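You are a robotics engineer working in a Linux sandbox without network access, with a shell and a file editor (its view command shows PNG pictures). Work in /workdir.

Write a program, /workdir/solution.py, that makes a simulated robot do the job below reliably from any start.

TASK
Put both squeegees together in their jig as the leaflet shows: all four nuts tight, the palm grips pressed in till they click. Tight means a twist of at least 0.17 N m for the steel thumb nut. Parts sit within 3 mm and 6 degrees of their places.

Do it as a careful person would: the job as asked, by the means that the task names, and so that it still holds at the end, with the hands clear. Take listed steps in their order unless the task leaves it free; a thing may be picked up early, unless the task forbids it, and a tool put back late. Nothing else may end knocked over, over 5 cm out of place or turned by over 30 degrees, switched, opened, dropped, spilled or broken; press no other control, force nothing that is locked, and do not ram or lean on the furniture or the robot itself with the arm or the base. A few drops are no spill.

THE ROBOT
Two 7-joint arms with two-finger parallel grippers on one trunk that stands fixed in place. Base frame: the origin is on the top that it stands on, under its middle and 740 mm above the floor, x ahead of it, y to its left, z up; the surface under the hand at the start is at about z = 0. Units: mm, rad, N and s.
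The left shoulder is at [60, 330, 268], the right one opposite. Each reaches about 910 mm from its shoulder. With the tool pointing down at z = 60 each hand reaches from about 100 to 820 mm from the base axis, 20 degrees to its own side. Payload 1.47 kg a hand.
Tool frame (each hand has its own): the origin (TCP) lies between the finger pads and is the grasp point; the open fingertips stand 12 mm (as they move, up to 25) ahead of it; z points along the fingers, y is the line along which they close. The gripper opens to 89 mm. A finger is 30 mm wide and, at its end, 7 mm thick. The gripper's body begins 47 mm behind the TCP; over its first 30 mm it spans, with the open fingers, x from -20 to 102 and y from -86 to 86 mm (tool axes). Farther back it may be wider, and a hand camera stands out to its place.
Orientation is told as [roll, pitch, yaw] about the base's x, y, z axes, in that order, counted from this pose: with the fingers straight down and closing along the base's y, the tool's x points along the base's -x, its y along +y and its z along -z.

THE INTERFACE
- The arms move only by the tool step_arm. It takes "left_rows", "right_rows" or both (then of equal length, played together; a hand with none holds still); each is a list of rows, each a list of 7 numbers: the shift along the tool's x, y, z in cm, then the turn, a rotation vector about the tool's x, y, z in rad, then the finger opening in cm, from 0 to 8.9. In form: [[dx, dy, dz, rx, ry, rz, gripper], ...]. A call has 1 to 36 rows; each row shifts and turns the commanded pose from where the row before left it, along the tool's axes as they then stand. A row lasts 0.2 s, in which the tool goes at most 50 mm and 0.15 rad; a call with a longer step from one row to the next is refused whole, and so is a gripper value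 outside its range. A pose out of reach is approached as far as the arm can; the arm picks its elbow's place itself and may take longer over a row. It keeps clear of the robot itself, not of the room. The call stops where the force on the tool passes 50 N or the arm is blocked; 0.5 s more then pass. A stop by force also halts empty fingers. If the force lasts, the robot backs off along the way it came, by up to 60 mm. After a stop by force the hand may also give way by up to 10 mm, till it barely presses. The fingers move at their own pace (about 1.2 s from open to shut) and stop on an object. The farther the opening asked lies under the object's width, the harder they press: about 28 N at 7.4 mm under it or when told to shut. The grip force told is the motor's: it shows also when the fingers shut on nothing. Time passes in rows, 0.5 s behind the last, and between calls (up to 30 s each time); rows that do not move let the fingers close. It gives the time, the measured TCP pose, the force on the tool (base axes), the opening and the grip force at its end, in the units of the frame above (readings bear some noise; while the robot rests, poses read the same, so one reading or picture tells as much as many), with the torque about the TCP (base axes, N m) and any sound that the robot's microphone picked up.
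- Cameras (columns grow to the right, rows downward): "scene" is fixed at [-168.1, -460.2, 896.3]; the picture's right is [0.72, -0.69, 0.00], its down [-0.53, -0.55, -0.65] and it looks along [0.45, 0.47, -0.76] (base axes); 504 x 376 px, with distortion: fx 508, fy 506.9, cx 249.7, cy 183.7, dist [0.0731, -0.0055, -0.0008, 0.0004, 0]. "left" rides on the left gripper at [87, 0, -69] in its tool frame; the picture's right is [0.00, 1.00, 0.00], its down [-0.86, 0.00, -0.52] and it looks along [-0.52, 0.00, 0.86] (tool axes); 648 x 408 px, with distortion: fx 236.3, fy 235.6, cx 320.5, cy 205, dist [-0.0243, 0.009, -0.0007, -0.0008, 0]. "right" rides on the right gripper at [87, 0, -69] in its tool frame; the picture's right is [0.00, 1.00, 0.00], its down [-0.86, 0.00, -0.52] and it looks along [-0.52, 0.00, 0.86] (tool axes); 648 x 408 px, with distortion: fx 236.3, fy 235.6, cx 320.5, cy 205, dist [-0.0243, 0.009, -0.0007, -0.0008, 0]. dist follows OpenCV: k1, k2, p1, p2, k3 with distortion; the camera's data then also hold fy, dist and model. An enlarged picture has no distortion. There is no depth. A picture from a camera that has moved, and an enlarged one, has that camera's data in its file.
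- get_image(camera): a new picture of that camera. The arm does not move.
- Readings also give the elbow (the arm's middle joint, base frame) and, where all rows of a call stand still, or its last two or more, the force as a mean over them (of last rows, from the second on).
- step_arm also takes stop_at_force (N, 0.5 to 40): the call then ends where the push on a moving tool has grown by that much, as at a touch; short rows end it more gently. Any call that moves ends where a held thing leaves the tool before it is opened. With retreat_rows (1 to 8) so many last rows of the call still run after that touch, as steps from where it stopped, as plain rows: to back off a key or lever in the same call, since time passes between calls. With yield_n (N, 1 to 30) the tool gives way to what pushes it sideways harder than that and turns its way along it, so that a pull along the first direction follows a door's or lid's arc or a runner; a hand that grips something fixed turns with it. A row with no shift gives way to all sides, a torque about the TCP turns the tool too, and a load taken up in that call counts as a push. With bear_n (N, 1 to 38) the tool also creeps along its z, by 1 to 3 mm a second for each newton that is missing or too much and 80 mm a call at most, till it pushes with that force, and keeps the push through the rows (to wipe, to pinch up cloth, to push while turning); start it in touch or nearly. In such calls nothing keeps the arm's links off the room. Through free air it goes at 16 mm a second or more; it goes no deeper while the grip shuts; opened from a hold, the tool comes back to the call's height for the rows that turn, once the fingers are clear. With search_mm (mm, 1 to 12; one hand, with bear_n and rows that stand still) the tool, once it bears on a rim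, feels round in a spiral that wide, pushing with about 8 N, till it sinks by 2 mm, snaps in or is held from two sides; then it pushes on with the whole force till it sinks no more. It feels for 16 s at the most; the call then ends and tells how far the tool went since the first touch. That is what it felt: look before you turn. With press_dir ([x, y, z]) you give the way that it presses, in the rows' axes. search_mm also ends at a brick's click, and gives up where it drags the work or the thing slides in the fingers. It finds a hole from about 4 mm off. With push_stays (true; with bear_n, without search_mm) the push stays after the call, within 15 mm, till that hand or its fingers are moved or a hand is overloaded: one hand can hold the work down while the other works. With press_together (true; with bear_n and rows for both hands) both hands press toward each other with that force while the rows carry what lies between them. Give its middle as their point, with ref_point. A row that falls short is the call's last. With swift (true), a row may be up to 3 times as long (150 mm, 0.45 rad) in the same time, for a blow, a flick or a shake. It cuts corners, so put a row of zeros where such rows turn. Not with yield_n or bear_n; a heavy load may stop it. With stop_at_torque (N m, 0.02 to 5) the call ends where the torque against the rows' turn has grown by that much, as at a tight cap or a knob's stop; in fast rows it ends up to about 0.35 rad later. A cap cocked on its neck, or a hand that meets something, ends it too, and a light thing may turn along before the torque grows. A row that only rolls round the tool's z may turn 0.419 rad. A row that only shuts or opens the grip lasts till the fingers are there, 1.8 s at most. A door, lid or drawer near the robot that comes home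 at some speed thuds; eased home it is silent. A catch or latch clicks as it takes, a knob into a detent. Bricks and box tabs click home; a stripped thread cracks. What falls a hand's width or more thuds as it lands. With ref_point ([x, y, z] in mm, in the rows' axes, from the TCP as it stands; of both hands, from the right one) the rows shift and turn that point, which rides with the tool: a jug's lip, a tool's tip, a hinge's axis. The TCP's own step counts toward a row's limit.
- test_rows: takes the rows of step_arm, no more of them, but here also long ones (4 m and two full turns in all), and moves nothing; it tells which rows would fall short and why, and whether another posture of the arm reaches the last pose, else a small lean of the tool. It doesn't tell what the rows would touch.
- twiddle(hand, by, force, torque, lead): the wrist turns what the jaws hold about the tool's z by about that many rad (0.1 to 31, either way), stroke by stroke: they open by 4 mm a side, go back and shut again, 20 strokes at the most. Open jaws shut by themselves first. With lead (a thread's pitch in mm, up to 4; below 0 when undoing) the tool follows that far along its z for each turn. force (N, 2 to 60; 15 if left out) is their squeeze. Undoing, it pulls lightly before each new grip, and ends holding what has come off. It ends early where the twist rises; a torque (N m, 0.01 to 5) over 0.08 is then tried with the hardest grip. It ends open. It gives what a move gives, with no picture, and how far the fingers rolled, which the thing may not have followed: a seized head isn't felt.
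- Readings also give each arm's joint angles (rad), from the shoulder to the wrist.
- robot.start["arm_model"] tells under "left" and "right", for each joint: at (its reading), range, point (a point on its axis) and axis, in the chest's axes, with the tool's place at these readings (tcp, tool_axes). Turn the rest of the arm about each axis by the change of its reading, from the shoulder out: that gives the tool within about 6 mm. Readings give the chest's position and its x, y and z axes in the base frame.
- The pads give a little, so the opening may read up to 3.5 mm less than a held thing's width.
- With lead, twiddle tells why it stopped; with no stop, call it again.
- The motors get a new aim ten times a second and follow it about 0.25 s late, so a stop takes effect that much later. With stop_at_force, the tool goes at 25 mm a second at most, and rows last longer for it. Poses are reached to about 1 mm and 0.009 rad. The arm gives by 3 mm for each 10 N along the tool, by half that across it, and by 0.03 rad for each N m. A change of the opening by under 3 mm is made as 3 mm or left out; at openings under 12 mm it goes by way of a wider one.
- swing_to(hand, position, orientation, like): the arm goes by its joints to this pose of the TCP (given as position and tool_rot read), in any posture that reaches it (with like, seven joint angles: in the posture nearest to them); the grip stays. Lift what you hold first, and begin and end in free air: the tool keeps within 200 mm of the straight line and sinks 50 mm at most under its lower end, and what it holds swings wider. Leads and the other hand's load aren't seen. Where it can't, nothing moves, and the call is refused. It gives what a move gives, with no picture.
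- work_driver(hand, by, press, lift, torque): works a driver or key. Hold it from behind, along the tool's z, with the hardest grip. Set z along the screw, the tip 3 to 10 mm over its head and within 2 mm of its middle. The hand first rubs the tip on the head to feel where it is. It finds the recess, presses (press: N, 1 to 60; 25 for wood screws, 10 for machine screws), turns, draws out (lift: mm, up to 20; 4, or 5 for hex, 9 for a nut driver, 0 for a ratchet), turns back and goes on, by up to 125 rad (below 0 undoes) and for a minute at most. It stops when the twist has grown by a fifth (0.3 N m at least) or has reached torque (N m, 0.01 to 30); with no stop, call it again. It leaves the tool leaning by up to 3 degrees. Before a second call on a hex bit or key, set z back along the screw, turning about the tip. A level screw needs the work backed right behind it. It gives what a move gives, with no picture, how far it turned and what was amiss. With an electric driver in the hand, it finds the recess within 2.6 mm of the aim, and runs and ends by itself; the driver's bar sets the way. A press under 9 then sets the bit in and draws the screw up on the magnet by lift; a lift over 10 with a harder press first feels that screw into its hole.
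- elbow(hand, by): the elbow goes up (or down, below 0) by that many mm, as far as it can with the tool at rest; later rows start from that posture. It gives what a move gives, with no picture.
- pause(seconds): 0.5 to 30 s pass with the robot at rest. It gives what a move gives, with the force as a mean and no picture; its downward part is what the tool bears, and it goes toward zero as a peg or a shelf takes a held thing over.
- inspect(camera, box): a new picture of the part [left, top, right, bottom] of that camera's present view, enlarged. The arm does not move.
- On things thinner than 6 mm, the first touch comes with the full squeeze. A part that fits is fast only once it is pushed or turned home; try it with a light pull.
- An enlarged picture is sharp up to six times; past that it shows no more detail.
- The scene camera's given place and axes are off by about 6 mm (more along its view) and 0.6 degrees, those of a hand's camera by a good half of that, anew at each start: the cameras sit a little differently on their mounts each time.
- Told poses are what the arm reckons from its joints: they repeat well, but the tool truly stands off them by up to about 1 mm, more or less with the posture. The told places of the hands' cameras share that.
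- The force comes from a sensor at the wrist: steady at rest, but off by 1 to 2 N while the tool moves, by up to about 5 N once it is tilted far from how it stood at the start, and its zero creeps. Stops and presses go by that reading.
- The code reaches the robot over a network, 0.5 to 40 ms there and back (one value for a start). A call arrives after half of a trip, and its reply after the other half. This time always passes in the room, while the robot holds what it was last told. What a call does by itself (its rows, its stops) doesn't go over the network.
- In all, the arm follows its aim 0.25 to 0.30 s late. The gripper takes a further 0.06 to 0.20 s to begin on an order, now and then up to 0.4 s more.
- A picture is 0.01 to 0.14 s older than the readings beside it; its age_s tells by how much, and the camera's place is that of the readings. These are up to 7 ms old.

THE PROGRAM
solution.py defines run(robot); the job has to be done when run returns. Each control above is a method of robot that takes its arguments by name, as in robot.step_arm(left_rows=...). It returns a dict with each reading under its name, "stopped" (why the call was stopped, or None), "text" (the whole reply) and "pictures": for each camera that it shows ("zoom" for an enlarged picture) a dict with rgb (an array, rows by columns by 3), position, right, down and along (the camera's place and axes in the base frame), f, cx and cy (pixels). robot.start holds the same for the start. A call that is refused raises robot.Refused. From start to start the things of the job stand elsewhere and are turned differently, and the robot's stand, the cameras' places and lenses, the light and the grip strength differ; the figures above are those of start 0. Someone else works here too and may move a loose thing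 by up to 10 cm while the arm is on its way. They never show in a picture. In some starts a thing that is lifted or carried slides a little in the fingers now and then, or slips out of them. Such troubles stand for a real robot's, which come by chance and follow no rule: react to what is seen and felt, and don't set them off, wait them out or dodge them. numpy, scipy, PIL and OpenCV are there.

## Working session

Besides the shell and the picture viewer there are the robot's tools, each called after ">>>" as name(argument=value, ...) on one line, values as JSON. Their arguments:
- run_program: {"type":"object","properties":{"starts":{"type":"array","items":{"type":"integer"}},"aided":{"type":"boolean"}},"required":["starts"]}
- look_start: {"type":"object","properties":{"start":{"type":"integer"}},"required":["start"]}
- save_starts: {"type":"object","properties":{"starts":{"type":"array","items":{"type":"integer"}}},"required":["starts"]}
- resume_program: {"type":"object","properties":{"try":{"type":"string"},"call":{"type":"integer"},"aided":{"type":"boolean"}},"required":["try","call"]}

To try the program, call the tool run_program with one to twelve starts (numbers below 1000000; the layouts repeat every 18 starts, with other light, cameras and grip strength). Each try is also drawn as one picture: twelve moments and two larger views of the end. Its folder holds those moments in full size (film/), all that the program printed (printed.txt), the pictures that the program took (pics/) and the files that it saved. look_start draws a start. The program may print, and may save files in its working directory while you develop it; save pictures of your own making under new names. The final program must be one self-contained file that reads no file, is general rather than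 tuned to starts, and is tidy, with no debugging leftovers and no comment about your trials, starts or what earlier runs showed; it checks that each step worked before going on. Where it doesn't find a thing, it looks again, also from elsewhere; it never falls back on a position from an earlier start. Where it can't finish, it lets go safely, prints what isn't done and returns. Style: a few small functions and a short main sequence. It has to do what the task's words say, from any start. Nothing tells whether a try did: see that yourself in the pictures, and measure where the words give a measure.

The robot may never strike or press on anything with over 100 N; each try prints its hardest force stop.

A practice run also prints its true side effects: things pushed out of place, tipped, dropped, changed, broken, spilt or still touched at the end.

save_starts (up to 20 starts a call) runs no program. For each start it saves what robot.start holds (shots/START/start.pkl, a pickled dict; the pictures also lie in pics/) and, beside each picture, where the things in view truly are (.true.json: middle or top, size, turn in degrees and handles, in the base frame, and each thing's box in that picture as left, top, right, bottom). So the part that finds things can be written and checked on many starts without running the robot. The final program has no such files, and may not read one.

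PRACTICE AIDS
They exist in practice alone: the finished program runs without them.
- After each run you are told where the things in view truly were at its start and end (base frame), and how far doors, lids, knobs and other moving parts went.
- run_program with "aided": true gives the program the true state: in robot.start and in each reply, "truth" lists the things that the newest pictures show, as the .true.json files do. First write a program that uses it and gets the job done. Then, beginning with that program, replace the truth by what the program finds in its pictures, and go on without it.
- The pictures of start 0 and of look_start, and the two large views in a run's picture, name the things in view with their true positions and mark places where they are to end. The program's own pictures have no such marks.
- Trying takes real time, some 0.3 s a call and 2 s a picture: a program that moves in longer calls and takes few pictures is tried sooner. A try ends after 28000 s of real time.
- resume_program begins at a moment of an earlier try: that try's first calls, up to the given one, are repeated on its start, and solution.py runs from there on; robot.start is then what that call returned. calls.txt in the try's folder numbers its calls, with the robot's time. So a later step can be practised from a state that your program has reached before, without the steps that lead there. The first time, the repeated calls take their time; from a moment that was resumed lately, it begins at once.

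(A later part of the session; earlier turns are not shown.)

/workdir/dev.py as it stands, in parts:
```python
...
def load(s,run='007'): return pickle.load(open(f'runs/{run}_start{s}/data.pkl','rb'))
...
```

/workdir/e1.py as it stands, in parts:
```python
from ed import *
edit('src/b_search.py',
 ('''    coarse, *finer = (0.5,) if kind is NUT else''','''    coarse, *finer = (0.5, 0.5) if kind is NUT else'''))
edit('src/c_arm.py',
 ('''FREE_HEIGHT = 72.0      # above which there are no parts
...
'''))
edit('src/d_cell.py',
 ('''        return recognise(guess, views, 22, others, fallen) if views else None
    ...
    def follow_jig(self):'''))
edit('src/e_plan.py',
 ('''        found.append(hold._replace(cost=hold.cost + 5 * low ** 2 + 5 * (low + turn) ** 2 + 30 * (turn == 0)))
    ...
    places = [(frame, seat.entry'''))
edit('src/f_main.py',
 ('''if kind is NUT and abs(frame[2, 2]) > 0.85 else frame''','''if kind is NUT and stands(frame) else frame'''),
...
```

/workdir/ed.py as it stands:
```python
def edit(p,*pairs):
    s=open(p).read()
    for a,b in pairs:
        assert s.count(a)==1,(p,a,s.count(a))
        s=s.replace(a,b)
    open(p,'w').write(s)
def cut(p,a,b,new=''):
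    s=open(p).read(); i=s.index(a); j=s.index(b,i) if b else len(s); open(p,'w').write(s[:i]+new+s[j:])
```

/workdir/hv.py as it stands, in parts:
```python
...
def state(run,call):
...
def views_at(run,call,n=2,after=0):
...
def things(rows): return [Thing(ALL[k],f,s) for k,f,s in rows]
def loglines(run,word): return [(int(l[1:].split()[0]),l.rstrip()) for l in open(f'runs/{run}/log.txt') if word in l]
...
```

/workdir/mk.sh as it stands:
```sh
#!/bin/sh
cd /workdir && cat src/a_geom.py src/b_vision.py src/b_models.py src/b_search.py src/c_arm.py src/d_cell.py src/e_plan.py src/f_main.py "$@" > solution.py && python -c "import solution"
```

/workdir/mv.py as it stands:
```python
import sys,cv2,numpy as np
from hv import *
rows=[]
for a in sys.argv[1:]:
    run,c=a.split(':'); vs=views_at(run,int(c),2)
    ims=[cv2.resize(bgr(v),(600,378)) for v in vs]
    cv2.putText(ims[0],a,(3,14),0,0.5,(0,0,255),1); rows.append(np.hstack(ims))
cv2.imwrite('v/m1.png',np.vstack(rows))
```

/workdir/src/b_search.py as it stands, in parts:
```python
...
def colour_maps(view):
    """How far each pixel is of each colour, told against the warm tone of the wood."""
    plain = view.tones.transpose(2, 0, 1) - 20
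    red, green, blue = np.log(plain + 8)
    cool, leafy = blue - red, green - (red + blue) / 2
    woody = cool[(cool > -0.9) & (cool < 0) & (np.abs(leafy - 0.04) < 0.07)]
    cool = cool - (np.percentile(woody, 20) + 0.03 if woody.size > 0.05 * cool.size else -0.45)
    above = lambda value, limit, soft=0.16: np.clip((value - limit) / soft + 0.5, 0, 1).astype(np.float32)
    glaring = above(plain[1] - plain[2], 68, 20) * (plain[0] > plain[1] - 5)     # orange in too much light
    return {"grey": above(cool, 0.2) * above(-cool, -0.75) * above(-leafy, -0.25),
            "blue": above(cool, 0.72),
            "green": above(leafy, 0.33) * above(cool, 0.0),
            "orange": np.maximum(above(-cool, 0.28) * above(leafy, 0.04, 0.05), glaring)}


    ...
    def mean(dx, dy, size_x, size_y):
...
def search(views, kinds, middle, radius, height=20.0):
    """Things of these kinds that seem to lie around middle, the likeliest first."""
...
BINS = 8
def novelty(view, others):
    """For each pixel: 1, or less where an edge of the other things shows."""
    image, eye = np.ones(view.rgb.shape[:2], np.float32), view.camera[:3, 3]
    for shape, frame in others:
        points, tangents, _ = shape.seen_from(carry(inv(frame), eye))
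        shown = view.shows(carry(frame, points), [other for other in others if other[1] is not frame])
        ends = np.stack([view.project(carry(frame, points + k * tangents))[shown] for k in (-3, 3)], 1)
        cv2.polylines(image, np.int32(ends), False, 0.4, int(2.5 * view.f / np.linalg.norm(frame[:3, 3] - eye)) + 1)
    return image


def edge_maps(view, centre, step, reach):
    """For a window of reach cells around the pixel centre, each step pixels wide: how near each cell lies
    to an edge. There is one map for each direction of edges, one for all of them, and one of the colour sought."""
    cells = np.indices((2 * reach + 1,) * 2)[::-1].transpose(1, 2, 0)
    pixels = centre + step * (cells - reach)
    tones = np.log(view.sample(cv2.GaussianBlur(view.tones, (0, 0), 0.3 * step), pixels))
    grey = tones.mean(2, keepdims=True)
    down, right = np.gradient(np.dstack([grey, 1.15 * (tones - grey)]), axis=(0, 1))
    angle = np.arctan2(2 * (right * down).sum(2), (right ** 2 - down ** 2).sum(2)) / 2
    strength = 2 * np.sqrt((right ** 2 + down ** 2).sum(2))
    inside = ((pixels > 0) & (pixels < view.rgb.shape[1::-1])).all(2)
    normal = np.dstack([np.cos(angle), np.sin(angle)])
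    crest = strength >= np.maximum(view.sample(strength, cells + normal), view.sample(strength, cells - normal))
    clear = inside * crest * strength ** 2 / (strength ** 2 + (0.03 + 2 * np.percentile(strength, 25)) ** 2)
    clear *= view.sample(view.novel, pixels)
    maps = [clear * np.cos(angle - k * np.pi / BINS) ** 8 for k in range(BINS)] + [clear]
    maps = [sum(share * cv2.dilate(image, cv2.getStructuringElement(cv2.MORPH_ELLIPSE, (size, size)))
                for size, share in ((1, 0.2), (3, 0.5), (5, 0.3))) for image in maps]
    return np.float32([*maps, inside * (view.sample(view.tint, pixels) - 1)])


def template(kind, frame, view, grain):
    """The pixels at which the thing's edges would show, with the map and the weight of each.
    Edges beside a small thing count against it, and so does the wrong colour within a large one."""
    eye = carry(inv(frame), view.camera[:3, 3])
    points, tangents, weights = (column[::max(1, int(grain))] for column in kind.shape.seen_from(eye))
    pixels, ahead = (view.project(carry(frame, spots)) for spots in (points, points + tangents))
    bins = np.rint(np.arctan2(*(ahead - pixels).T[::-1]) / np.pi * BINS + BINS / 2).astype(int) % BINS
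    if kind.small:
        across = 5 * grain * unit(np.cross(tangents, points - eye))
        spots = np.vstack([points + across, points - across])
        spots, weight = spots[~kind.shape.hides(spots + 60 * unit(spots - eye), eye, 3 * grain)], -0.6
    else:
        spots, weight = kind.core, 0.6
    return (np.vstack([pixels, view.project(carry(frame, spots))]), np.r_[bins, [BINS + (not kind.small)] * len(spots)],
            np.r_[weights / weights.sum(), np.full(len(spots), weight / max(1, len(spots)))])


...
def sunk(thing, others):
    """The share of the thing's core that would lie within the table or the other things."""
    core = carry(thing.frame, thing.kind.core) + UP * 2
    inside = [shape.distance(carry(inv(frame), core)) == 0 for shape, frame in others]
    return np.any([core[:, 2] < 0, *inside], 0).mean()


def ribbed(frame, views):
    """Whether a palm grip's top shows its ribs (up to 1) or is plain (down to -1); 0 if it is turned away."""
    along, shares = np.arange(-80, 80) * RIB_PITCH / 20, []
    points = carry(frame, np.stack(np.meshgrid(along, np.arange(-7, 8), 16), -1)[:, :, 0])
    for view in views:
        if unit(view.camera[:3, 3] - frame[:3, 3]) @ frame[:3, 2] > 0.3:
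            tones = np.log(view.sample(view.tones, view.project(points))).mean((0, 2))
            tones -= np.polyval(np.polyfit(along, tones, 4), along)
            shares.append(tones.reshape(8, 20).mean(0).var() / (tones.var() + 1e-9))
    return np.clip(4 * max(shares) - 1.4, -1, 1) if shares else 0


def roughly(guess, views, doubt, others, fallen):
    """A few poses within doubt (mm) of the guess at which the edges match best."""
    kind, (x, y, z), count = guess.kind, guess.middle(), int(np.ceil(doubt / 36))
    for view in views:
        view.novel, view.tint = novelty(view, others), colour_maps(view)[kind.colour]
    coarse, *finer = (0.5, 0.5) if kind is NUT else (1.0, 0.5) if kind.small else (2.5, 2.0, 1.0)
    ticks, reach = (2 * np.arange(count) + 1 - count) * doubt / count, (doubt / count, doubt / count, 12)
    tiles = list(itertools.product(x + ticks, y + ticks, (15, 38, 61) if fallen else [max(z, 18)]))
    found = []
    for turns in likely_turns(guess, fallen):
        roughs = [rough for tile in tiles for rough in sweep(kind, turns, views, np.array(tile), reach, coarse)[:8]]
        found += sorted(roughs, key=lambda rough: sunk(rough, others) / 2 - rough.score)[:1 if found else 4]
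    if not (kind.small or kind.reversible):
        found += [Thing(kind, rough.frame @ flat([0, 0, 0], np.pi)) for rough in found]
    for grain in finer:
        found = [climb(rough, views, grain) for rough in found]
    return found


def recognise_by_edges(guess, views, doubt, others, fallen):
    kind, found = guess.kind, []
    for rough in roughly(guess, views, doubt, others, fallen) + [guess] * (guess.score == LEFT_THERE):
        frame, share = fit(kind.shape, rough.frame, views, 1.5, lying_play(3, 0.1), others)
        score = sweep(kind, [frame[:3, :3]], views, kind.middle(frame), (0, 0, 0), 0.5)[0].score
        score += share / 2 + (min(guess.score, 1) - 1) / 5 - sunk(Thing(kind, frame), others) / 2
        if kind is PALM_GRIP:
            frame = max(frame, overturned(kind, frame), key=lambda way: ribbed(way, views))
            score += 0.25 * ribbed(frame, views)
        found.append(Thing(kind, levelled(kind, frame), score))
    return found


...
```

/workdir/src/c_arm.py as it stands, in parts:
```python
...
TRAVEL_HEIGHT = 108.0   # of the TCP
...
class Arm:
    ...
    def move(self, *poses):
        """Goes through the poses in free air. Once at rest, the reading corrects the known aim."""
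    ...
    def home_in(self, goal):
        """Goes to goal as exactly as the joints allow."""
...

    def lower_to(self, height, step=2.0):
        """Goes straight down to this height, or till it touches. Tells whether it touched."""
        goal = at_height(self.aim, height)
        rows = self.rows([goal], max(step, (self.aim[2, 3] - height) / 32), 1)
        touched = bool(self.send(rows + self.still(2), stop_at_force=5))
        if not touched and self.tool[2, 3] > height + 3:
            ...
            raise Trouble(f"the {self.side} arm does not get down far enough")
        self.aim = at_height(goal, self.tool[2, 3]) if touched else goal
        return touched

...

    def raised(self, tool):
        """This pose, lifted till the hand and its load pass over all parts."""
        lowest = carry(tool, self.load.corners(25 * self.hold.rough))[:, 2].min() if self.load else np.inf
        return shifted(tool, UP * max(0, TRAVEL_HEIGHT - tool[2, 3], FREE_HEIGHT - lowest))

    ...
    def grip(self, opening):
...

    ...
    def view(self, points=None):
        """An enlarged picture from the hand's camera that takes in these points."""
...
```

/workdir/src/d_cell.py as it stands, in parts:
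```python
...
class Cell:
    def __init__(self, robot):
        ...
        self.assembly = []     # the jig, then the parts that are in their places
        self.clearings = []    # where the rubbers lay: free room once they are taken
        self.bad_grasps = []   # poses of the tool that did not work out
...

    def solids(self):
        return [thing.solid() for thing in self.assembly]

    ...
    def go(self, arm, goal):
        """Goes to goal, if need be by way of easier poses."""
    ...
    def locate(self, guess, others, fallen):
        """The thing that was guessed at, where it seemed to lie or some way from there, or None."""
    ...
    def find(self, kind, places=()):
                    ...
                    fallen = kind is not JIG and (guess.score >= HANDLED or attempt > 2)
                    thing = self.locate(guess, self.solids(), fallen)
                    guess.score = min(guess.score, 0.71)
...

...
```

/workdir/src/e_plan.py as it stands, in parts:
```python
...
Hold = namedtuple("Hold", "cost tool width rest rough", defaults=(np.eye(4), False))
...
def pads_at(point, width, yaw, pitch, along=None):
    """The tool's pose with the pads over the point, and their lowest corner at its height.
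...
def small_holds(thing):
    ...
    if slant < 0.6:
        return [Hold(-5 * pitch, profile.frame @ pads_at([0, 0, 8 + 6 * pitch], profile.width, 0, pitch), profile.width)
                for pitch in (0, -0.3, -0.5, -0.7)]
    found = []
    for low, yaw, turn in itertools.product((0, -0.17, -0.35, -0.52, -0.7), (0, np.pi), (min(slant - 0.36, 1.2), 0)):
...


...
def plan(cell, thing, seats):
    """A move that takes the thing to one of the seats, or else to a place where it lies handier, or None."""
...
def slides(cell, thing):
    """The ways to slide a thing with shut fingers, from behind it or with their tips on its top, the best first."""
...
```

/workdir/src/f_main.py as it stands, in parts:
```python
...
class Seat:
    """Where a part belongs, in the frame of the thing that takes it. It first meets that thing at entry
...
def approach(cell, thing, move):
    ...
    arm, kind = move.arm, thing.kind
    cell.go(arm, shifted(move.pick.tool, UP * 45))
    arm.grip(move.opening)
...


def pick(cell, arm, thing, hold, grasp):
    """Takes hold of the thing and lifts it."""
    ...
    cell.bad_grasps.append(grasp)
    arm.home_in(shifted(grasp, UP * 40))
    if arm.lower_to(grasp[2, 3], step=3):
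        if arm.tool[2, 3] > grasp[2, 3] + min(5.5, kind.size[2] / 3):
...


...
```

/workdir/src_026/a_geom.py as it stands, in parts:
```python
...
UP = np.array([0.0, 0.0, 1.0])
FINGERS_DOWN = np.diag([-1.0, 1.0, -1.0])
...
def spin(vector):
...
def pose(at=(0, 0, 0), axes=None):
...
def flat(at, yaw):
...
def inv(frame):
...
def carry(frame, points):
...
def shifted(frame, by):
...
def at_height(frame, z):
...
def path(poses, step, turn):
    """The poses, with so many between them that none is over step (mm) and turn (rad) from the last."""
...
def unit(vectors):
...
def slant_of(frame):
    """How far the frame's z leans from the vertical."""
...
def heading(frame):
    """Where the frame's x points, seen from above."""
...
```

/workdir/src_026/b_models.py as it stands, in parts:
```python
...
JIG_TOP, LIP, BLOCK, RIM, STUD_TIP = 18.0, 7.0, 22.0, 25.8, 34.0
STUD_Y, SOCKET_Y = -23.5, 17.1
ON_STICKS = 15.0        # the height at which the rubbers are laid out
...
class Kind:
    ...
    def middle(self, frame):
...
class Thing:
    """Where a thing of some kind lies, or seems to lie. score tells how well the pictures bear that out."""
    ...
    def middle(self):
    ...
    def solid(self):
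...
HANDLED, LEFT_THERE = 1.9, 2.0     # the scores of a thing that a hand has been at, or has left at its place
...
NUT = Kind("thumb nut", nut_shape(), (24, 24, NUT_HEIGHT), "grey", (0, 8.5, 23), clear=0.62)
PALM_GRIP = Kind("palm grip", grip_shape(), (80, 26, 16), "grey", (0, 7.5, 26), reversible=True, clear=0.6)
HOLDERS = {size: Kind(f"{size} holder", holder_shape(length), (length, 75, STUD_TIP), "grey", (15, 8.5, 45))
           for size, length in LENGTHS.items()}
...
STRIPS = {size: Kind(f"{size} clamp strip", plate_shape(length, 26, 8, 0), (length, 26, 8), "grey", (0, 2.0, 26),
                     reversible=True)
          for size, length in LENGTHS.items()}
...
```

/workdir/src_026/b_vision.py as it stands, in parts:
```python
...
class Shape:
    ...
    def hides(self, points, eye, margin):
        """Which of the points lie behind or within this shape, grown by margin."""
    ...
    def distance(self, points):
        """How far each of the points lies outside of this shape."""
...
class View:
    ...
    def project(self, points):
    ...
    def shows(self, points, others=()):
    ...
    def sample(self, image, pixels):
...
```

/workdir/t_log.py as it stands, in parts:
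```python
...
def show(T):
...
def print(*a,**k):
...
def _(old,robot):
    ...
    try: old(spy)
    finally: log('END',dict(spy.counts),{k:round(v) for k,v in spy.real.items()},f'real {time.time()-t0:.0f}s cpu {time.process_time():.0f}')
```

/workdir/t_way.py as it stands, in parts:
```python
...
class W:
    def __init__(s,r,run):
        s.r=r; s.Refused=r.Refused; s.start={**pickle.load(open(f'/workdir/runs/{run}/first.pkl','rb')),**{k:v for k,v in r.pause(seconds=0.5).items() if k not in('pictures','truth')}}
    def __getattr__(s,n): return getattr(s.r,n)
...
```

View /workdir/v/m1.png

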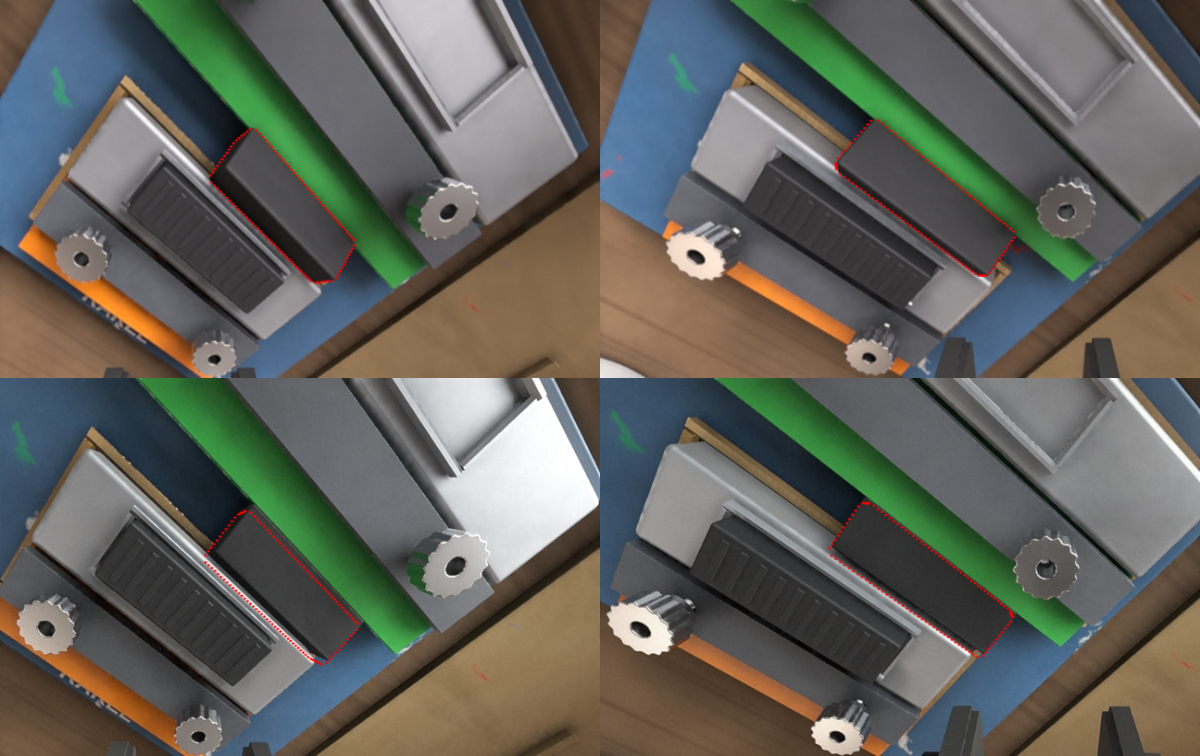

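```bash
cd /workdir && cat > g2.py <<'EOF'
from hv import *
import re,sys
def parse(l):
    m=re.search(r'-> \[([^\]]*)\] y(-?[\d.]+)( lean\[([^\]]*)\])?.* sc ([\d.]+)',l)
    if not m: return None
    lean=np.radians([*map(float,m.group(4).split()),0]) if m.group(4) else np.zeros(3)
    return pose(list(map(float,m.group(1).split())),spin(lean)@spin(UP*np.radians(float(m.group(2))))),float(m.group(5))
def tone(view,kind,frame,others=()):
    pts=carry(frame,np.mgrid[-0.42:0.42:12j,-0.3:0.3:3j,0.5:0.5:1j].reshape(3,-1).T*kind.size); ok=view.shows(pts,others)
    if ok.sum()<8: return None
    px=view.project(pts[ok])[None]; lum=np.log(view.tones.mean(2)-12); 
    return np.median(view.sample(lum,px))-np.median(lum),view.sample(colour_maps(view)['grey'],px).mean(),np.exp(np.median(view.sample(lum,px)))-8
if __name__=='__main__':
  out=defaultdict(list)
  for d in sorted(glob.glob('runs/02[0369]_start*')):
    run=d[5:]
    if not os.path.exists(d+'/views.pkl'): continue
    for c,l in loglines(run,'examine palm grip')[:4]:
        p=parse(l)
        if not p or p[1]<0.95: continue
        for v in views_at(run,c):
            t=tone(v,PALM_GRIP,p[0])
            if t: out['grip'].append((*t,run,c))
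    for c,l in loglines(run,'  sight ')[-2:]:
        A=things(state(run,c)['assembly'])
        for v in views_at(run,c):
            for a in A:
                if a.kind in STRIPS.values() or a.kind is PALM_GRIP:
                    t=tone(v,a.kind,shifted(a.frame,UP*a.kind.size[2]/2),[b.solid() for b in A if b is not a and b.kind.small])
                    if t: out['seated '+a.kind.name.split()[-1]].append((*t,run,c))
  for k,v in out.items():
    a=np.array([x[:3] for x in v]); print(k,len(v)); print(np.percentile(a,[0,2,10,50,90,98,100],axis=0).T)
  print(sorted(out['grip'],key=lambda x:-x[0])[:8])
EOF
OMP_NUM_THREADS=1 python g2.py
```

```text
grip 186
[[-0.87 -0.83 -0.77 -0.64 -0.52 -0.47 -0.39]
 [ 1.    1.    1.    1.    1.    1.    1.  ]
 [22.83 28.95 33.84 48.2  76.17 83.82 96.71]]
seated strip 283
[[ -0.26  -0.17  -0.08   0.03   0.28   0.48   0.82]
 [  0.74   0.97   1.     1.     1.     1.     1.  ]
 [ 63.51  70.17  78.46  99.48 133.09 165.87 198.38]]
seated grip 61
[[-0.85 -0.75 -0.67 -0.53 -0.34 -0.21 -0.18]
 [ 1.    1.    1.    1.    1.    1.    1.  ]
 [35.8  36.31 38.73 51.98 62.53 76.49 88.25]]
[(np.float32(-0.3931074), np.float32(1.0), np.float32(65.32799), '029_start14', 909), (np.float32(-0.45236826), np.float32(1.0), np.float32(66.8057), '023_start0', 888), (np.float32(-0.45327902), np.float32(1.0), np.float32(53.753803), '029_start14', 1040), (np.float32(-0.46694517), np.float32(1.0), np.float32(41.604984), '023_start6', 538), (np.float32(-0.46696043), np.float32(1.0), np.float32(55.31346), '023_start0', 769), (np.float32(-0.46978235), np.float32(1.0), np.float32(50.97882), '023_start0', 769), (np.float32(-0.4718356), np.float32(1.0), np.float32(84.67387), '029_start6', 846), (np.float32(-0.48096466), np.float32(1.0), np.float32(96.71488), '029_start2',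 1012)]
```

```bash
cd /workdir && cp -r src src_029 && python - <<'EOF'
from ed import *
edit('src/b_search.py',
('''    return {"grey": above(cool, 0.2) * above(-cool, -0.75) * above(-leafy, -0.25),
''','''    grey, light = above(cool, 0.2) * above(-cool, -0.75) * above(-leafy, -0.25), np.log(plain.mean(0) + 8)
    return {"grey": grey,
            "dark": grey * above(np.median(light) - light, 0.2, 0.25),
'''),
('''    Edges beside a small thing count against it, and so does the wrong colour within a large one."""''',
'''    Edges beside a nut count against it, as do the wrong colour within a thing and the dark beside a palm grip."""'''),
('''    if kind.small:
        across = 5 * grain * unit(np.cross(tangents, points - eye))
        spots = np.vstack([points + across, points - across])
        spots, weight = spots[~kind.shape.hides(spots + 60 * unit(spots - eye), eye, 3 * grain)], -0.6
    else:
        spots, weight = kind.core, 0.6
    return (np.vstack([pixels, view.project(carry(frame, spots))]), np.r_[bins, [BINS + (not kind.small)] * len(spots)],
            np.r_[weights / weights.sum(), np.full(len(spots), weight / max(1, len(spots)))])
''','''    areas = [(kind.core, 0.6)] * (kind is not NUT)
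    if kind.small:
        across = 5 * grain * unit(np.cross(tangents, points - eye))
        beside = np.vstack([points + across, points - across])
        areas.append((beside[~kind.shape.hides(beside + 60 * unit(beside - eye), eye, 3 * grain)], -0.6))
    spots = np.vstack([area for area, _ in areas])
    return (np.vstack([pixels, view.project(carry(frame, spots))]), np.r_[bins, [BINS + (kind is not NUT)] * len(spots)],
            np.concatenate([weights / weights.sum(), *(np.ones(len(area)) * share / len(area) for area, share in areas)]))
'''),
('''colour_maps(view)[kind.colour]
''','''colour_maps(view)["dark" if kind is PALM_GRIP else kind.colour]
'''))
EOF
cat > g3.py <<'EOF'
from g2 import *
from multiprocessing import Pool
import time
C=[]
def truthline(l):
    m=re.search(r'grip \[([^\]]*)\] (-?[\d.]+) (\d+)',l); return np.array(list(map(float,m.group(1).split(',')))),float(m.group(2)),int(m.group(3))
for d in sorted(glob.glob('runs/02[39]_start*')):
    run=d[5:]; last=None
    for c,l in loglines(run,'LANDEDVIEW palm'):
        ce,yaw,tilt=truthline(l)
        if last is not None and np.linalg.norm(ce-last)<8: continue
        last=ce
        if tilt or ce[2]>20: C.append(('pos',run,c,ce,yaw,tilt))
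for run,calls,ce,tilt in (('029_start15',(841,915),[320,-90,39],141),('029_start9',(880,989,994,1101,1106),[320,-103,29],166)):
    C+=[('pos',run,c,np.array(ce,float),-90,tilt) for c in calls]
C+=[('pos','029_start13',c,np.array([270,118,28.]),-111,87) for c in (1879,1912,1922,1965)]
for run,calls in (('029_start15',(852,925,945,957,962,1032,1057,1062,1145,1170,1187,1197)),('029_start9',(962,979,999,1010,1221)),('029_start13',(1858,1869,1991))):
    L=dict(loglines(run,'examine palm'))
    for c in calls: C.append(('neg',run,c,np.array(list(map(float,re.search(r'grip \[([^\]]*)\]',L[c]).group(1).split()))),0,0))
def job(c):
    tag,run,call,ce,yaw,tilt=c; A=things(state(run,call)['assembly']); vs=views_at(run,call)
    g=Thing(PALM_GRIP,flat([*(ce[:2]+([7,-9] if tag=='pos' else 0)),30],1),HANDLED)
    R=sorted(recognise_by_edges(g,vs,22,[t.solid() for t in A],True),key=lambda r:-r.score); r=R[0]
    dy=(np.degrees(heading(r.frame))-yaw+90)%180-90
    return f"{tag} {run[:3]}_{run[9:]}:{call} z{ce[2]:.0f} t{tilt} | sc {r.score:.2f} d{(r.middle()-ce).round()} dy{dy:.0f} t{np.degrees(slant_of(r.frame)):.0f} | next {R[1].score:.2f}"
if __name__=='__main__':
    sel=[c for c in C if len(sys.argv)<2 or any(a in f'{c[0]} {c[1]}:{c[2]}' for a in sys.argv[1:])]
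    with Pool(2) as p:
        for l in p.imap(job,sel): print(l,flush=True)
EOF
time OMP_NUM_THREADS=1 python g3.py
```

```text
pos 023_0:871 z49 t0 | sc 1.64 d[-0.  0.  0.] dy0 t0 | next 1.64
pos 023_1:615 z49 t0 | sc 1.59 d[ 1. -0.  3.] dy-0 t0 | next 1.58
pos 023_1:681 z13 t7 | sc 2.12 d[ 0.  0. -0.] dy-1 t7 | next 2.12
pos 023_10:733 z49 t0 | sc 1.52 d[-1. -0.  1.] dy0 t0 | next 1.52
pos 023_13:1274 z49 t0 | sc 1.77 d[ 1. -1.  2.] dy0 t0 | next 1.72
pos 023_15:915 z53 t0 | sc 1.61 d[-0.  0.  0.] dy-0 t0 | next 1.61
pos 023_16:853 z49 t0 | sc 1.59 d[ 1. -1.  2.] dy0 t0 | next 1.58
pos 023_16:1026 z31 t90 | sc 1.77 d[-0.  0.  1.] dy-0 t90 | next 1.40
pos 023_17:753 z31 t90 | sc 1.70 d[ 0. -0.  1.] dy0 t90 | next 1.14
pos 023_17:1086 z52 t4 | sc 1.00 d[0. 1. 2.] dy-0 t7 | next 1.00
pos 023_17:1240 z31 t90 | sc 1.21 d[-1.  1. 10.] dy2 t84 | next 1.08
pos 023_3:1239 z8 t180 | sc 1.63 d[-0. -1.  1.] dy1 t180 | next 1.63
pos 023_3:1314 z48 t180 | sc 1.18 d[-0. -1.  4.] dy0 t148 | next 1.10
pos 023_4:1108 z49 t0 | sc 1.38 d[0. 0. 2.] dy-0 t0 | next 1.38
pos 023_6:576 z49 t0 | sc 1.72 d[ 0. -0.  2.] dy-0 t0 | next 1.72
pos 023_8:1477 z49 t0 | sc 1.55 d[-0. -0.  1.] dy1 t0 | next 1.55
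pos 029_13:1853 z48 t0 | sc 1.02 d[-0. -0.  1.] dy0 t0 | next 0.90
pos 029_13:2129 z52 t5 | sc 1.51 d[ 0. -1.  1.] dy1 t7 | next 1.50
pos 029_13:2232 z51 t4 | sc 1.49 d[ 0. -1.  1.] dy0 t6 | next 1.38
pos 029_14:1035 z49 t0 | sc 1.60 d[-1.  0.  2.] dy0 t0 | next 1.59
pos 029_15:836 z39 t141 | sc 1.21 d[-0. -0. -0.] dy-0 t160 | next 1.21
pos 029_7:907 z15 t10 | sc 2.08 d[-0.  0. -1.] dy-0 t9 | next 2.08
pos 029_8:927 z21 t90 | sc 1.85 d[ 0.  0. -0.] dy0 t88 | next 1.15
pos 029_9:767 z42 t0 | sc 1.82 d[0. 0. 0.] dy0 t0 | next 1.82
pos 029_9:865 z29 t166 | sc 1.22 d[0. 1. 5.] dy1 t164 | next 1.22
pos 029_15:841 z39 t141 | sc 1.09 d[-1. -0. -1.] dy0 t152 | next 1.06
pos 029_15:915 z39 t141 | sc 1.07 d[-0. -0. -1.] dy0 t152 | next 1.05
pos 029_9:880 z29 t166 | sc 1.27 d[ 1.  2. 11.] dy0 t166 | next 1.27
pos 029_9:989 z29 t166 | sc 1.30 d[ 1.  2. 11.] dy0 t166 | next 1.30
pos 029_9:994 z29 t166 | sc 1.22 d[1. 0. 1.] dy-0 t159 | next 1.20
pos 029_9:1101 z29 t166 | sc 1.23 d[0. 1. 1.] dy0 t164 | next 1.23
pos 029_9:1106 z29 t166 | sc 1.18 d[0. 1. 1.] dy0 t163 | next 1.11
pos 029_13:1879 z28 t87 | sc 1.87 d[ 8. -2.  1.] dy0 t87 | next 1.11
pos 029_13:1912 z28 t87 | sc 1.85 d[ 8. -3.  0.] dy-0 t86 | next 1.32
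pos 029_13:1922 z28 t87 | sc 1.92 d[ 8. -3.  1.] dy0 t87 | next 1.91
pos 029_13:1965 z28 t87 | sc 1.84 d[ 8. -3.  0.] dy0 t87 | next 1.82
neg 029_15:852 z14 t0 | sc 0.91 d[-15.  17.  41.] dy-0 t99 | next 0.65
neg 029_15:925 z15 t0 | sc 0.80 d[ 1. 16. 35.] dy-1 t98 | next 0.66
neg 029_15:945 z48 t0 | sc 0.57 d[-23.   0.  -3.] dy89 t78 | next 0.49
neg 029_15:957 z49 t0 | sc 0.85 d[ 25. -12. -41.] dy-89 t136 | next 0.85
neg 029_15:962 z51 t0 | sc 0.67 d[ 10.   0. -13.] dy-0 t178 | next 0.66
neg 029_15:1032 z6 t0 | sc 0.73 d[ 7. 14. 39.] dy-1 t98 | next 0.68
neg 029_15:1057 z57 t0 | sc 1.05 d[ 22. -19.   5.] dy-88 t118 | next 1.04
neg 029_15:1062 z11 t0 | sc 0.71 d[-3. 21. 39.] dy0 t102 | next 0.68
neg 029_15:1145 z11 t0 | sc 0.77 d[0. 0. 5.] dy-89 t96 | next 0.54
neg 029_15:1170 z51 t0 | sc 0.88 d[ 25. -17. -31.] dy-88 t136 | next 0.67
neg 029_15:1187 z17 t0 | sc 0.81 d[-26.  21.  36.] dy1 t101 | next 0.57
neg 029_15:1197 z11 t0 | sc 0.68 d[  3. -10.  48.] dy90 t149 | next 0.66
neg 029_9:962 z24 t0 | sc 0.72 d[-22.   8.   9.] dy-0 t180 | next 0.65
neg 029_9:979 z49 t0 | sc 0.59 d[-19.   1.   5.] dy89 t85 | next 0.56
neg 029_9:999 z75 t0 | sc 0.67 d[-18.  -8. -40.] dy-0 t172 | next 0.65
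neg 029_9:1010 z63 t0 | sc 0.99 d[  5. -12. -34.] dy-88 t128 | next 0.94
neg 029_9:1221 z17 t0 | sc 1.06 d[-14.  -8.  30.] dy90 t33 | next 1.02
neg 029_13:1858 z61 t0 | sc 1.15 d[ -7. -40.  -6.] dy-90 t40 | next 1.03
neg 029_13:1869 z64 t0 | sc 1.10 d[-21. -27.  -8.] dy-90 t33 | next 0.92
neg 029_13:1991 z48 t0 | sc 0.76 d[-22.  -4.  -7.] dy90 t78 | next 0.62
real	4m2.624s
user	7m47.018s
sys	0m6.654s
```

```bash
cd /workdir && python - <<'EOF'
from ed import *
edit('src/b_search.py',
('''    return np.float32([*maps, inside * (view.sample(view.tint, pixels) - 1)])''',
'''    tint = view.sample(view.tint, pixels)
    return np.float32([*maps, inside * tint, inside * (tint - 1)])'''),
('''There is one map for each direction of edges, one for all of them, and one of the colour sought."""''',
'''There is one map for each direction of edges and one for all of them. Two more tell
    where the colour sought is, and where it is missing."""'''),
('''    areas = [(kind.core, 0.6)] * (kind is not NUT)
''','''    areas = [(kind.core, BINS + 2, 0.6)] * (kind is not NUT)
'''),
('''        areas.append((beside[~kind.shape.hides(beside + 60 * unit(beside - eye), eye, 3 * grain)], -0.6))
    spots = np.vstack([area for area, _ in areas])
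    return (np.vstack([pixels, view.project(carry(frame, spots))]), np.r_[bins, [BINS + (kind is not NUT)] * len(spots)],
            np.concatenate([weights / weights.sum(), *(np.ones(len(area)) * share / len(area) for area, share in areas)]))
''','''        beside = beside[~kind.shape.hides(beside + 60 * unit(beside - eye), eye, 3 * grain)]
        areas.append((beside, BINS + (kind is not NUT), -0.6))
    found = [(view.project(carry(frame, spots)), np.full(len(spots), channel), np.full(len(spots), weight) / len(spots))
             for spots, channel, weight in areas]
    return [np.concatenate(column) for column in zip((pixels, bins, weights / weights.sum()), *found)]
'''),
('''def ribbed(frame, views):''','''def afloat(thing, others):
    """Up to 1 as far as nothing that is known bears the thing."""
    corners = carry(thing.frame, thing.kind.shape.edges[:, :3])
    gaps = [shape.distance(carry(inv(frame), corners)).min() for shape, frame in others]
    return np.clip(min(corners[:, 2].min() - ON_STICKS, *gaps, 14) / 10 - 0.4, 0, 1)


def ribbed(frame, views):'''),
('''            score += 0.25 * ribbed(frame, views)
''','''            score += 0.25 * ribbed(frame, views) - 0.3 * afloat(Thing(kind, frame), others)
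'''))
EOF
cat > g4.py <<'EOF'
from g3 import *
class R:
    def __init__(s,st): s.start=st
Cell.way=lambda s,arm,goal,then=():True
def mkcell(run,call):
    st=state(run,call); cell=Cell(R(pickle.load(open(f"runs/{run}/first.pkl",'rb')))); cell.assembly=things(st['assembly']); cell.leaflet=things(st['leaflet'])
    cell.guesses=[g for g in things(st['guesses']) if g.score<1]; k=st['clearings']; cell.clearings=k if np.shape(k[0])==(4,4) else [flat((a+b)/2,np.arctan2(*(b-a)[1::-1])) for a,b in zip(k[::2],k[1::2])]
    return cell
def rec(c):
    tag,run,call,ce,yaw,tilt=c; A=things(state(run,call)['assembly']); vs=views_at(run,call)
    g=Thing(PALM_GRIP,flat([*(ce[:2]+[7,-9]),30],1),HANDLED)
    r=max(recognise_by_edges(g,vs,22,[t.solid() for t in A],True),key=lambda r:r.score); return r.frame,r.score
sel=[c for c in C if c[0]=='pos' and (c[1][4:] in('start9','start15','start17') or c[5]==90)]
if __name__=='__main__':
    if len(sys.argv)>1:
        with Pool(2) as p: pickle.dump(p.map(rec,sel,1),open('v/g4.pkl','wb'))
    np.set_printoptions(precision=0)
    tool_s=lambda T:show(T@pose(axes=FINGERS_DOWN)).replace('yaw','y')
    for c,(f,sc) in zip(sel,pickle.load(open('v/g4.pkl','rb'))):
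        cell=mkcell(c[1],c[2]); t=Thing(PALM_GRIP,f); H=[a for a in cell.assembly if a.kind in HOLDERS.values()]
        seats=[Seat(PALM_GRIP,h,(0,SOCKET_Y,BLOCK),4,3.3) for h in H][:1]; t0=time.time()
        name=f"{c[1]}:{c[2]} sc{sc:.2f} at{carry(inv(cell.assembly[0].frame),t.middle())} t{np.degrees(slant_of(f)):.0f}"
        m=plan(cell,t,seats)
        if m is None: print(name,'SLIDE',[(round(s.cost,1),s.shift,s.on_top) for s in slides(cell,t)[:3]],f'{time.time()-t0:.0f}s')
        else: print(name,m.arm.side,'ROUGH'*m.hold.rough,f'w{m.hold.width:.0f}/{m.opening:.0f} c{m.hold.cost:.1f}+{m.pick.cost:.1f}',tool_s(m.pick.tool),'->',tool_s(m.puts[0].tool),f'{time.time()-t0:.0f}s')
EOF
OMP_NUM_THREADS=1 python g4.py new | sed 's/np.float64//g; s/array//g'
```

```text
023_start15:915 sc0.94 at[  6. -27.  56.] t3 left  w26/40 c0.0+0.1 [293. -75.  80.] y 92.46 lean [-3. -0.] -> [406. -71.  77.] y 89.82 lean [-0.  0.] 0s
023_start16:1026 sc1.17 at[-110.  -33.   32.] t90 left  w80/89 c6.0+0.4 [340. 385.  42.] y 108.55 lean [28.  9.] -> [386. -96.  35.] y 120.00 lean [-34. -19.] 1s
023_start17:753 sc1.10 at[-18.   4.  31.] t90 right  w80/89 c4.4+2.8 [272. -13.  41.] y -84.76 lean [-20.  -2.] -> [383. 186.  36.] y -150.00 lean [ 24. -42.] 1s
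023_start17:1086 sc0.42 at[ -0. -28.  54.] t9 left  w26/40 c1.1+3.4 [268. -49.  79.] y -179.19 lean [-9. -0.] -> [267.  62.  77.] y -179.54 lean [-0.  0.] 0s
023_start17:1240 sc0.61 at[-19.   5.  41.] t84 left  w80/89 c30.3+3.1 [274. -24.  47.] y 95.17 lean [ 8. 17.] -> [393. 359.  34.] y 180.00 lean [ 0. 10.] 0s
029_start15:836 sc0.61 at[20. -0. 39.] t160 right  w80/89 c7.3+1.8 [323. -90.  50.] y 179.85 lean [ 0. 30.] -> [333. 133.  34.] y -120.00 lean [ 34. -19.] 1s
029_start8:927 sc1.25 at[383. -21.  21.] t88 left  w80/89 c4.1+0.4 [327. 310.  30.] y -108.63 lean [-19.   6.] -> [ 335. -274.   36.] y 120.00 lean [-41. -24.] 2s
029_start9:767 sc1.22 at[18. 16. 42.] t0 right  w80/89 c1.5+0.1 [334. -88.  60.] y -179.87 lean [-0. 17.] -> [ 337. -447.   39.] y 150.00 lean [ 9. 15.] 1s
029_start9:865 sc0.62 at[32. -1. 34.] t164 SLIDE [((0.5), ([  1., -28.,   0.]), False), ((0.5), ([  1., -28.,   0.]), False), ((0.6), ([  1., -28.,   0.]), False)] 0s
029_start15:841 sc0.49 at[20. -1. 38.] t152 left  w80/89 c31.2+2.3 [321. -90.  47.] y 0.07 lean [  0. -20.] -> [337. 142.  36.] y 150.00 lean [10. 17.] 0s
029_start15:915 sc0.47 at[20. -1. 38.] t152 left  w80/89 c31.2+2.3 [321. -90.  47.] y 0.03 lean [  0. -20.] -> [337. 142.  36.] y 150.00 lean [10. 17.] 0s
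029_start9:880 sc0.67 at[32. -0. 39.] t166 right  w80/89 c7.8+1.2 [ 324. -101.   52.] y -179.85 lean [-0. 30.] -> [333. 132.  35.] y -120.00 lean [ 34. -19.] 2s
029_start9:989 sc0.70 at[31. -1. 39.] t166 right  w80/89 c7.8+1.1 [ 324. -101.   52.] y -179.89 lean [-0. 30.] -> [333. 132.  35.] y -120.00 lean [ 34. -19.] 2s
029_start9:994 sc0.62 at[33. -0. 29.] t159 left  w80/89 c32.7+3.9 [ 323. -103.   41.] y -0.43 lean [ -0. -30.] -> [336. 311.  37.] y 180.00 lean [ 0. 30.] 0s
029_start9:1101 sc0.61 at[34. -1. 36.] t172 left  w80/89 c32.8+1.4 [ 327. -104.   48.] y 0.30 lean [  0. -20.] -> [332. 145.  36.] y 150.00 lean [10. 17.] 1s
029_start9:1106 sc0.60 at[34. -2. 33.] t168 left  w80/89 c32.2+4.0 [ 324. -103.   45.] y -0.09 lean [ -4. -21.] -> [334. 143.  36.] y 150.00 lean [10. 17.] 0s
```

```bash
cd /workdir && OMP_NUM_THREADS=1 python g3.py neg 023_start17:1086 023_start3:1314; python mv.py 023_start17:1086 029_start13:1858
```

```text
pos 023_17:1086 z52 t4 | sc 0.42 d[0. 1. 2.] dy-0 t9 | next 0.40
pos 023_3:1314 z48 t180 | sc 0.59 d[-0. -1.  4.] dy0 t148 | next 0.52
neg 029_15:852 z14 t0 | sc 0.06 d[-4.  0. -2.] dy-0 t135 | next -0.13
neg 029_15:925 z15 t0 | sc 0.24 d[ 5. 16. 36.] dy-1 t98 | next 0.06
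neg 029_15:945 z48 t0 | sc -0.03 d[-23.   0.  -3.] dy89 t78 | next -0.11
neg 029_15:957 z49 t0 | sc 0.43 d[ 21. -22. -41.] dy-87 t101 | next 0.33
neg 029_15:962 z51 t0 | sc 0.07 d[ 10.   0. -13.] dy-0 t178 | next 0.06
neg 029_15:1032 z6 t0 | sc 0.23 d[27. 13. 42.] dy-1 t98 | next 0.06
neg 029_15:1057 z57 t0 | sc 0.15 d[ 22. -19.   5.] dy-88 t118 | next 0.14
neg 029_15:1062 z11 t0 | sc 0.04 d[15. 22. 38.] dy-0 t163 | next 0.02
neg 029_15:1145 z11 t0 | sc 0.17 d[0. 0. 5.] dy-89 t96 | next -0.06
neg 029_15:1170 z51 t0 | sc 0.38 d[ 28. -17. -29.] dy-89 t126 | next 0.18
neg 029_15:1187 z17 t0 | sc 0.11 d[-26.  21.  36.] dy1 t101 | next -0.03
neg 029_15:1197 z11 t0 | sc 0.55 d[  2. -24.  12.] dy-90 t142 | next 0.47
neg 029_9:962 z24 t0 | sc 0.12 d[-22.   8.   9.] dy-0 t180 | next 0.05
neg 029_9:979 z49 t0 | sc -0.01 d[-19.   1.   5.] dy89 t85 | next -0.04
neg 029_9:999 z75 t0 | sc 0.07 d[-18.  -8. -40.] dy-0 t172 | next 0.05
neg 029_9:1010 z63 t0 | sc 0.39 d[  5. -12. -34.] dy-88 t128 | next 0.35
neg 029_9:1221 z17 t0 | sc 0.19 d[-11.  -4.  33.] dy54 t26 | next 0.16
neg 029_13:1858 z61 t0 | sc 0.55 d[ -7. -40.  -6.] dy-90 t40 | next 0.43
neg 029_13:1869 z64 t0 | sc 0.50 d[-21. -27.  -8.] dy-90 t33 | next 0.32
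neg 029_13:1991 z48 t0 | sc 0.16 d[-22.  -4.  -7.] dy90 t78 | next -0.09
```

View /workdir/v/m1.png

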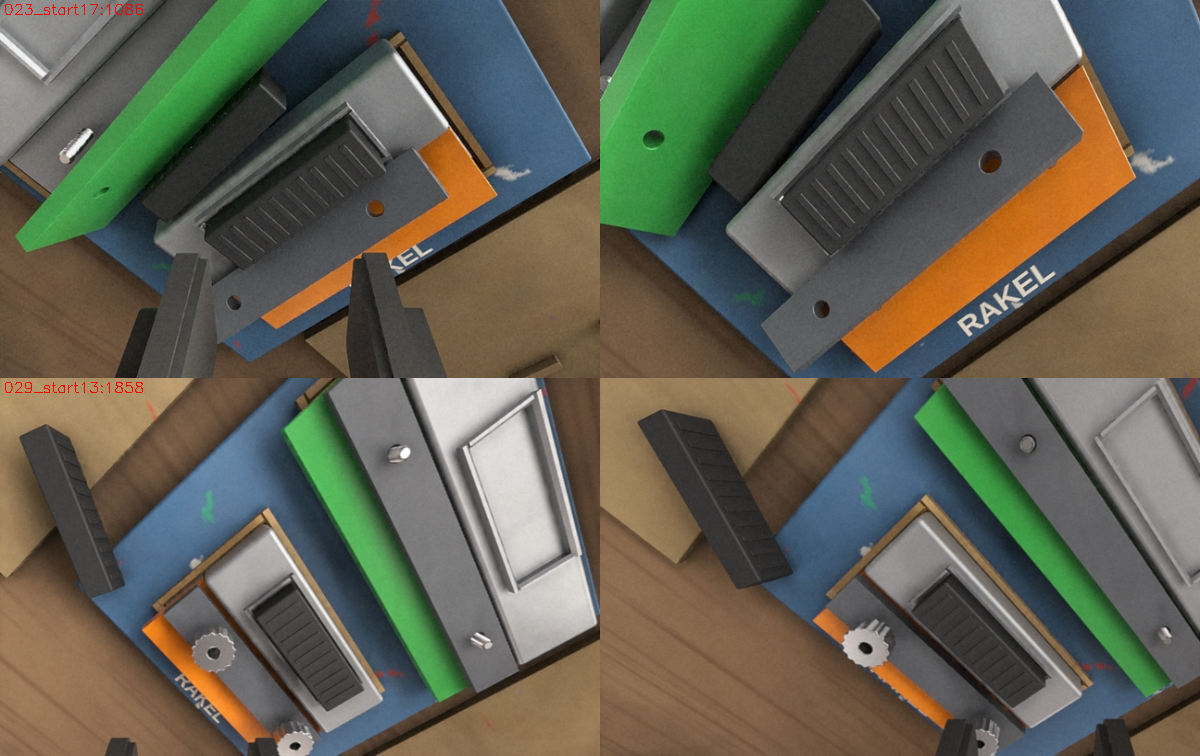

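```bash
cd /workdir && python - <<'EOF'
from ed import *
edit('src/b_search.py',
('''        areas.append((beside, BINS + (kind is not NUT), -0.6))''','''        areas.append((beside, BINS, -0.6) if kind is NUT else (beside, BINS + 1, -0.45))'''),
('''    """The share of the thing's core that would lie within the table or the other things."""
    core = carry(thing.frame, thing.kind.core) + UP * 2
    inside = [shape.distance(carry(inv(frame), core)) == 0 for shape, frame in others]
    return np.any([core[:, 2] < 0, *inside], 0).mean()
''','''    """The share of the thing's core that would lie within the table or the other things, or 1 if it is one of them."""
    kind, core = thing.kind, carry(thing.frame, thing.kind.core) + UP * 2
    inside = [shape.distance(carry(inv(frame), core)) == 0 for shape, frame in others]
    known = any(shape is kind.shape and np.linalg.norm(kind.middle(frame) - thing.middle()) < 14 for shape, frame in others)
    return max(known, np.any([core[:, 2] < 0, *inside], 0).mean())
'''),
('''        cv2.polylines(image, np.int32(ends), False,''','''        cv2.polylines(image, list(np.int32(ends)), False,'''))
edit('src/b_models.py',('reversible=True, clear=0.6)','reversible=True, clear=0.42)'))
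edit('src/d_cell.py',
('''thing = self.locate(guess, self.solids(), fallen)''','''thing = self.locate(guess, self.solids(self.leaflet * kind.small), fallen)'''),
('''    def solids(self):
        return [thing.solid() for thing in self.assembly]''','''    def solids(self, more=()):
        return [thing.solid() for thing in [*self.assembly, *more]]'''))
edit('src/c_arm.py',
('''    def lower_to(self, height, step=2.0):
        """Goes straight down to this height, or till it touches. Tells whether it touched."""
        goal = at_height(self.aim, height)
''','''    def lower_to(self, height, step=2.0, way_up=UP):
        """Goes down to this height, or till it touches. Tells whether it touched."""
        goal = shifted(self.aim, way_up * (height - self.aim[2, 3]))
'''),
('''        self.aim = at_height(goal, self.tool[2, 3]) if touched else goal
''','''        self.aim = shifted(goal, way_up * (self.tool[2, 3] - height)) if touched else goal
'''),
('''    def raised(self, tool):''','''    def way_up(self, tool):
        """The shift for each mm of height above this pose: straight up or, beside the arm's foot, outward too."""
        outward = np.r_[tool[:2, 3] - self.shoulder, 0]
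        return UP + unit(outward) * (np.linalg.norm(outward) < 120)

    def above(self, tool, height):
        return shifted(tool, height * self.way_up(tool))

    def raised(self, tool):'''),
('''        return shifted(tool, UP * max(0, TRAVEL_HEIGHT''','''        return self.above(tool, max(0, TRAVEL_HEIGHT'''))
edit('src/f_main.py',
('''cell.go(arm, shifted(move.pick.tool, UP * 45))''','''cell.go(arm, arm.above(move.pick.tool, 45))'''),
('''    arm.home_in(shifted(grasp, UP * 40))
    if arm.lower_to(grasp[2, 3], step=3):''','''    arm.home_in(arm.above(grasp, 40))
    if arm.lower_to(grasp[2, 3], 3, arm.way_up(grasp)):'''))
edit('src/e_plan.py',
('''        return [Hold(-5 * pitch, profile.frame @ pads_at([0, 0, 8 + 6 * pitch], profile.width, 0, pitch), profile.width)
                for pitch in (0, -0.3, -0.5, -0.7)]
''','''        return [Hold(cost, profile.frame @ pads_at([0, 0, 8 + 6 * pitch], profile.width, 0, pitch, along), profile.width)
                for cost, pitch, along in ((0, 0, 0), (1.5, -0.3, 7), (2.5, -0.5, 10), (3.5, -0.7, 13), (8, -0.7, 20))]
'''))
EOF
grep -n "def unit" -A3 src/a_geom.py; python -c "
import cv2,numpy as np
im=np.ones((10,10),np.float32); cv2.polylines(im,list(np.int32(np.zeros((0,2,2)))),False,0.4,1); print('ok')"
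sed -i 's/recognise_by_edges(g,vs,22,\[t.solid() for t in A\],True)/recognise_by_edges(g,vs,22,[t.solid() for t in A+things(state(run,call)["leaflet"])],True)/' g3.py g4.py
OMP_NUM_THREADS=1 python g3.py | cut -c1-75 | awk '{print}' | paste - - | column -t -s$'\t'
```

```text
71:def unit(vectors):
72-    return vectors / np.maximum(np.linalg.norm(vectors, axis=-1, keepdims=True), 1e-9)
73-
74-
okbash: column: command not found
```

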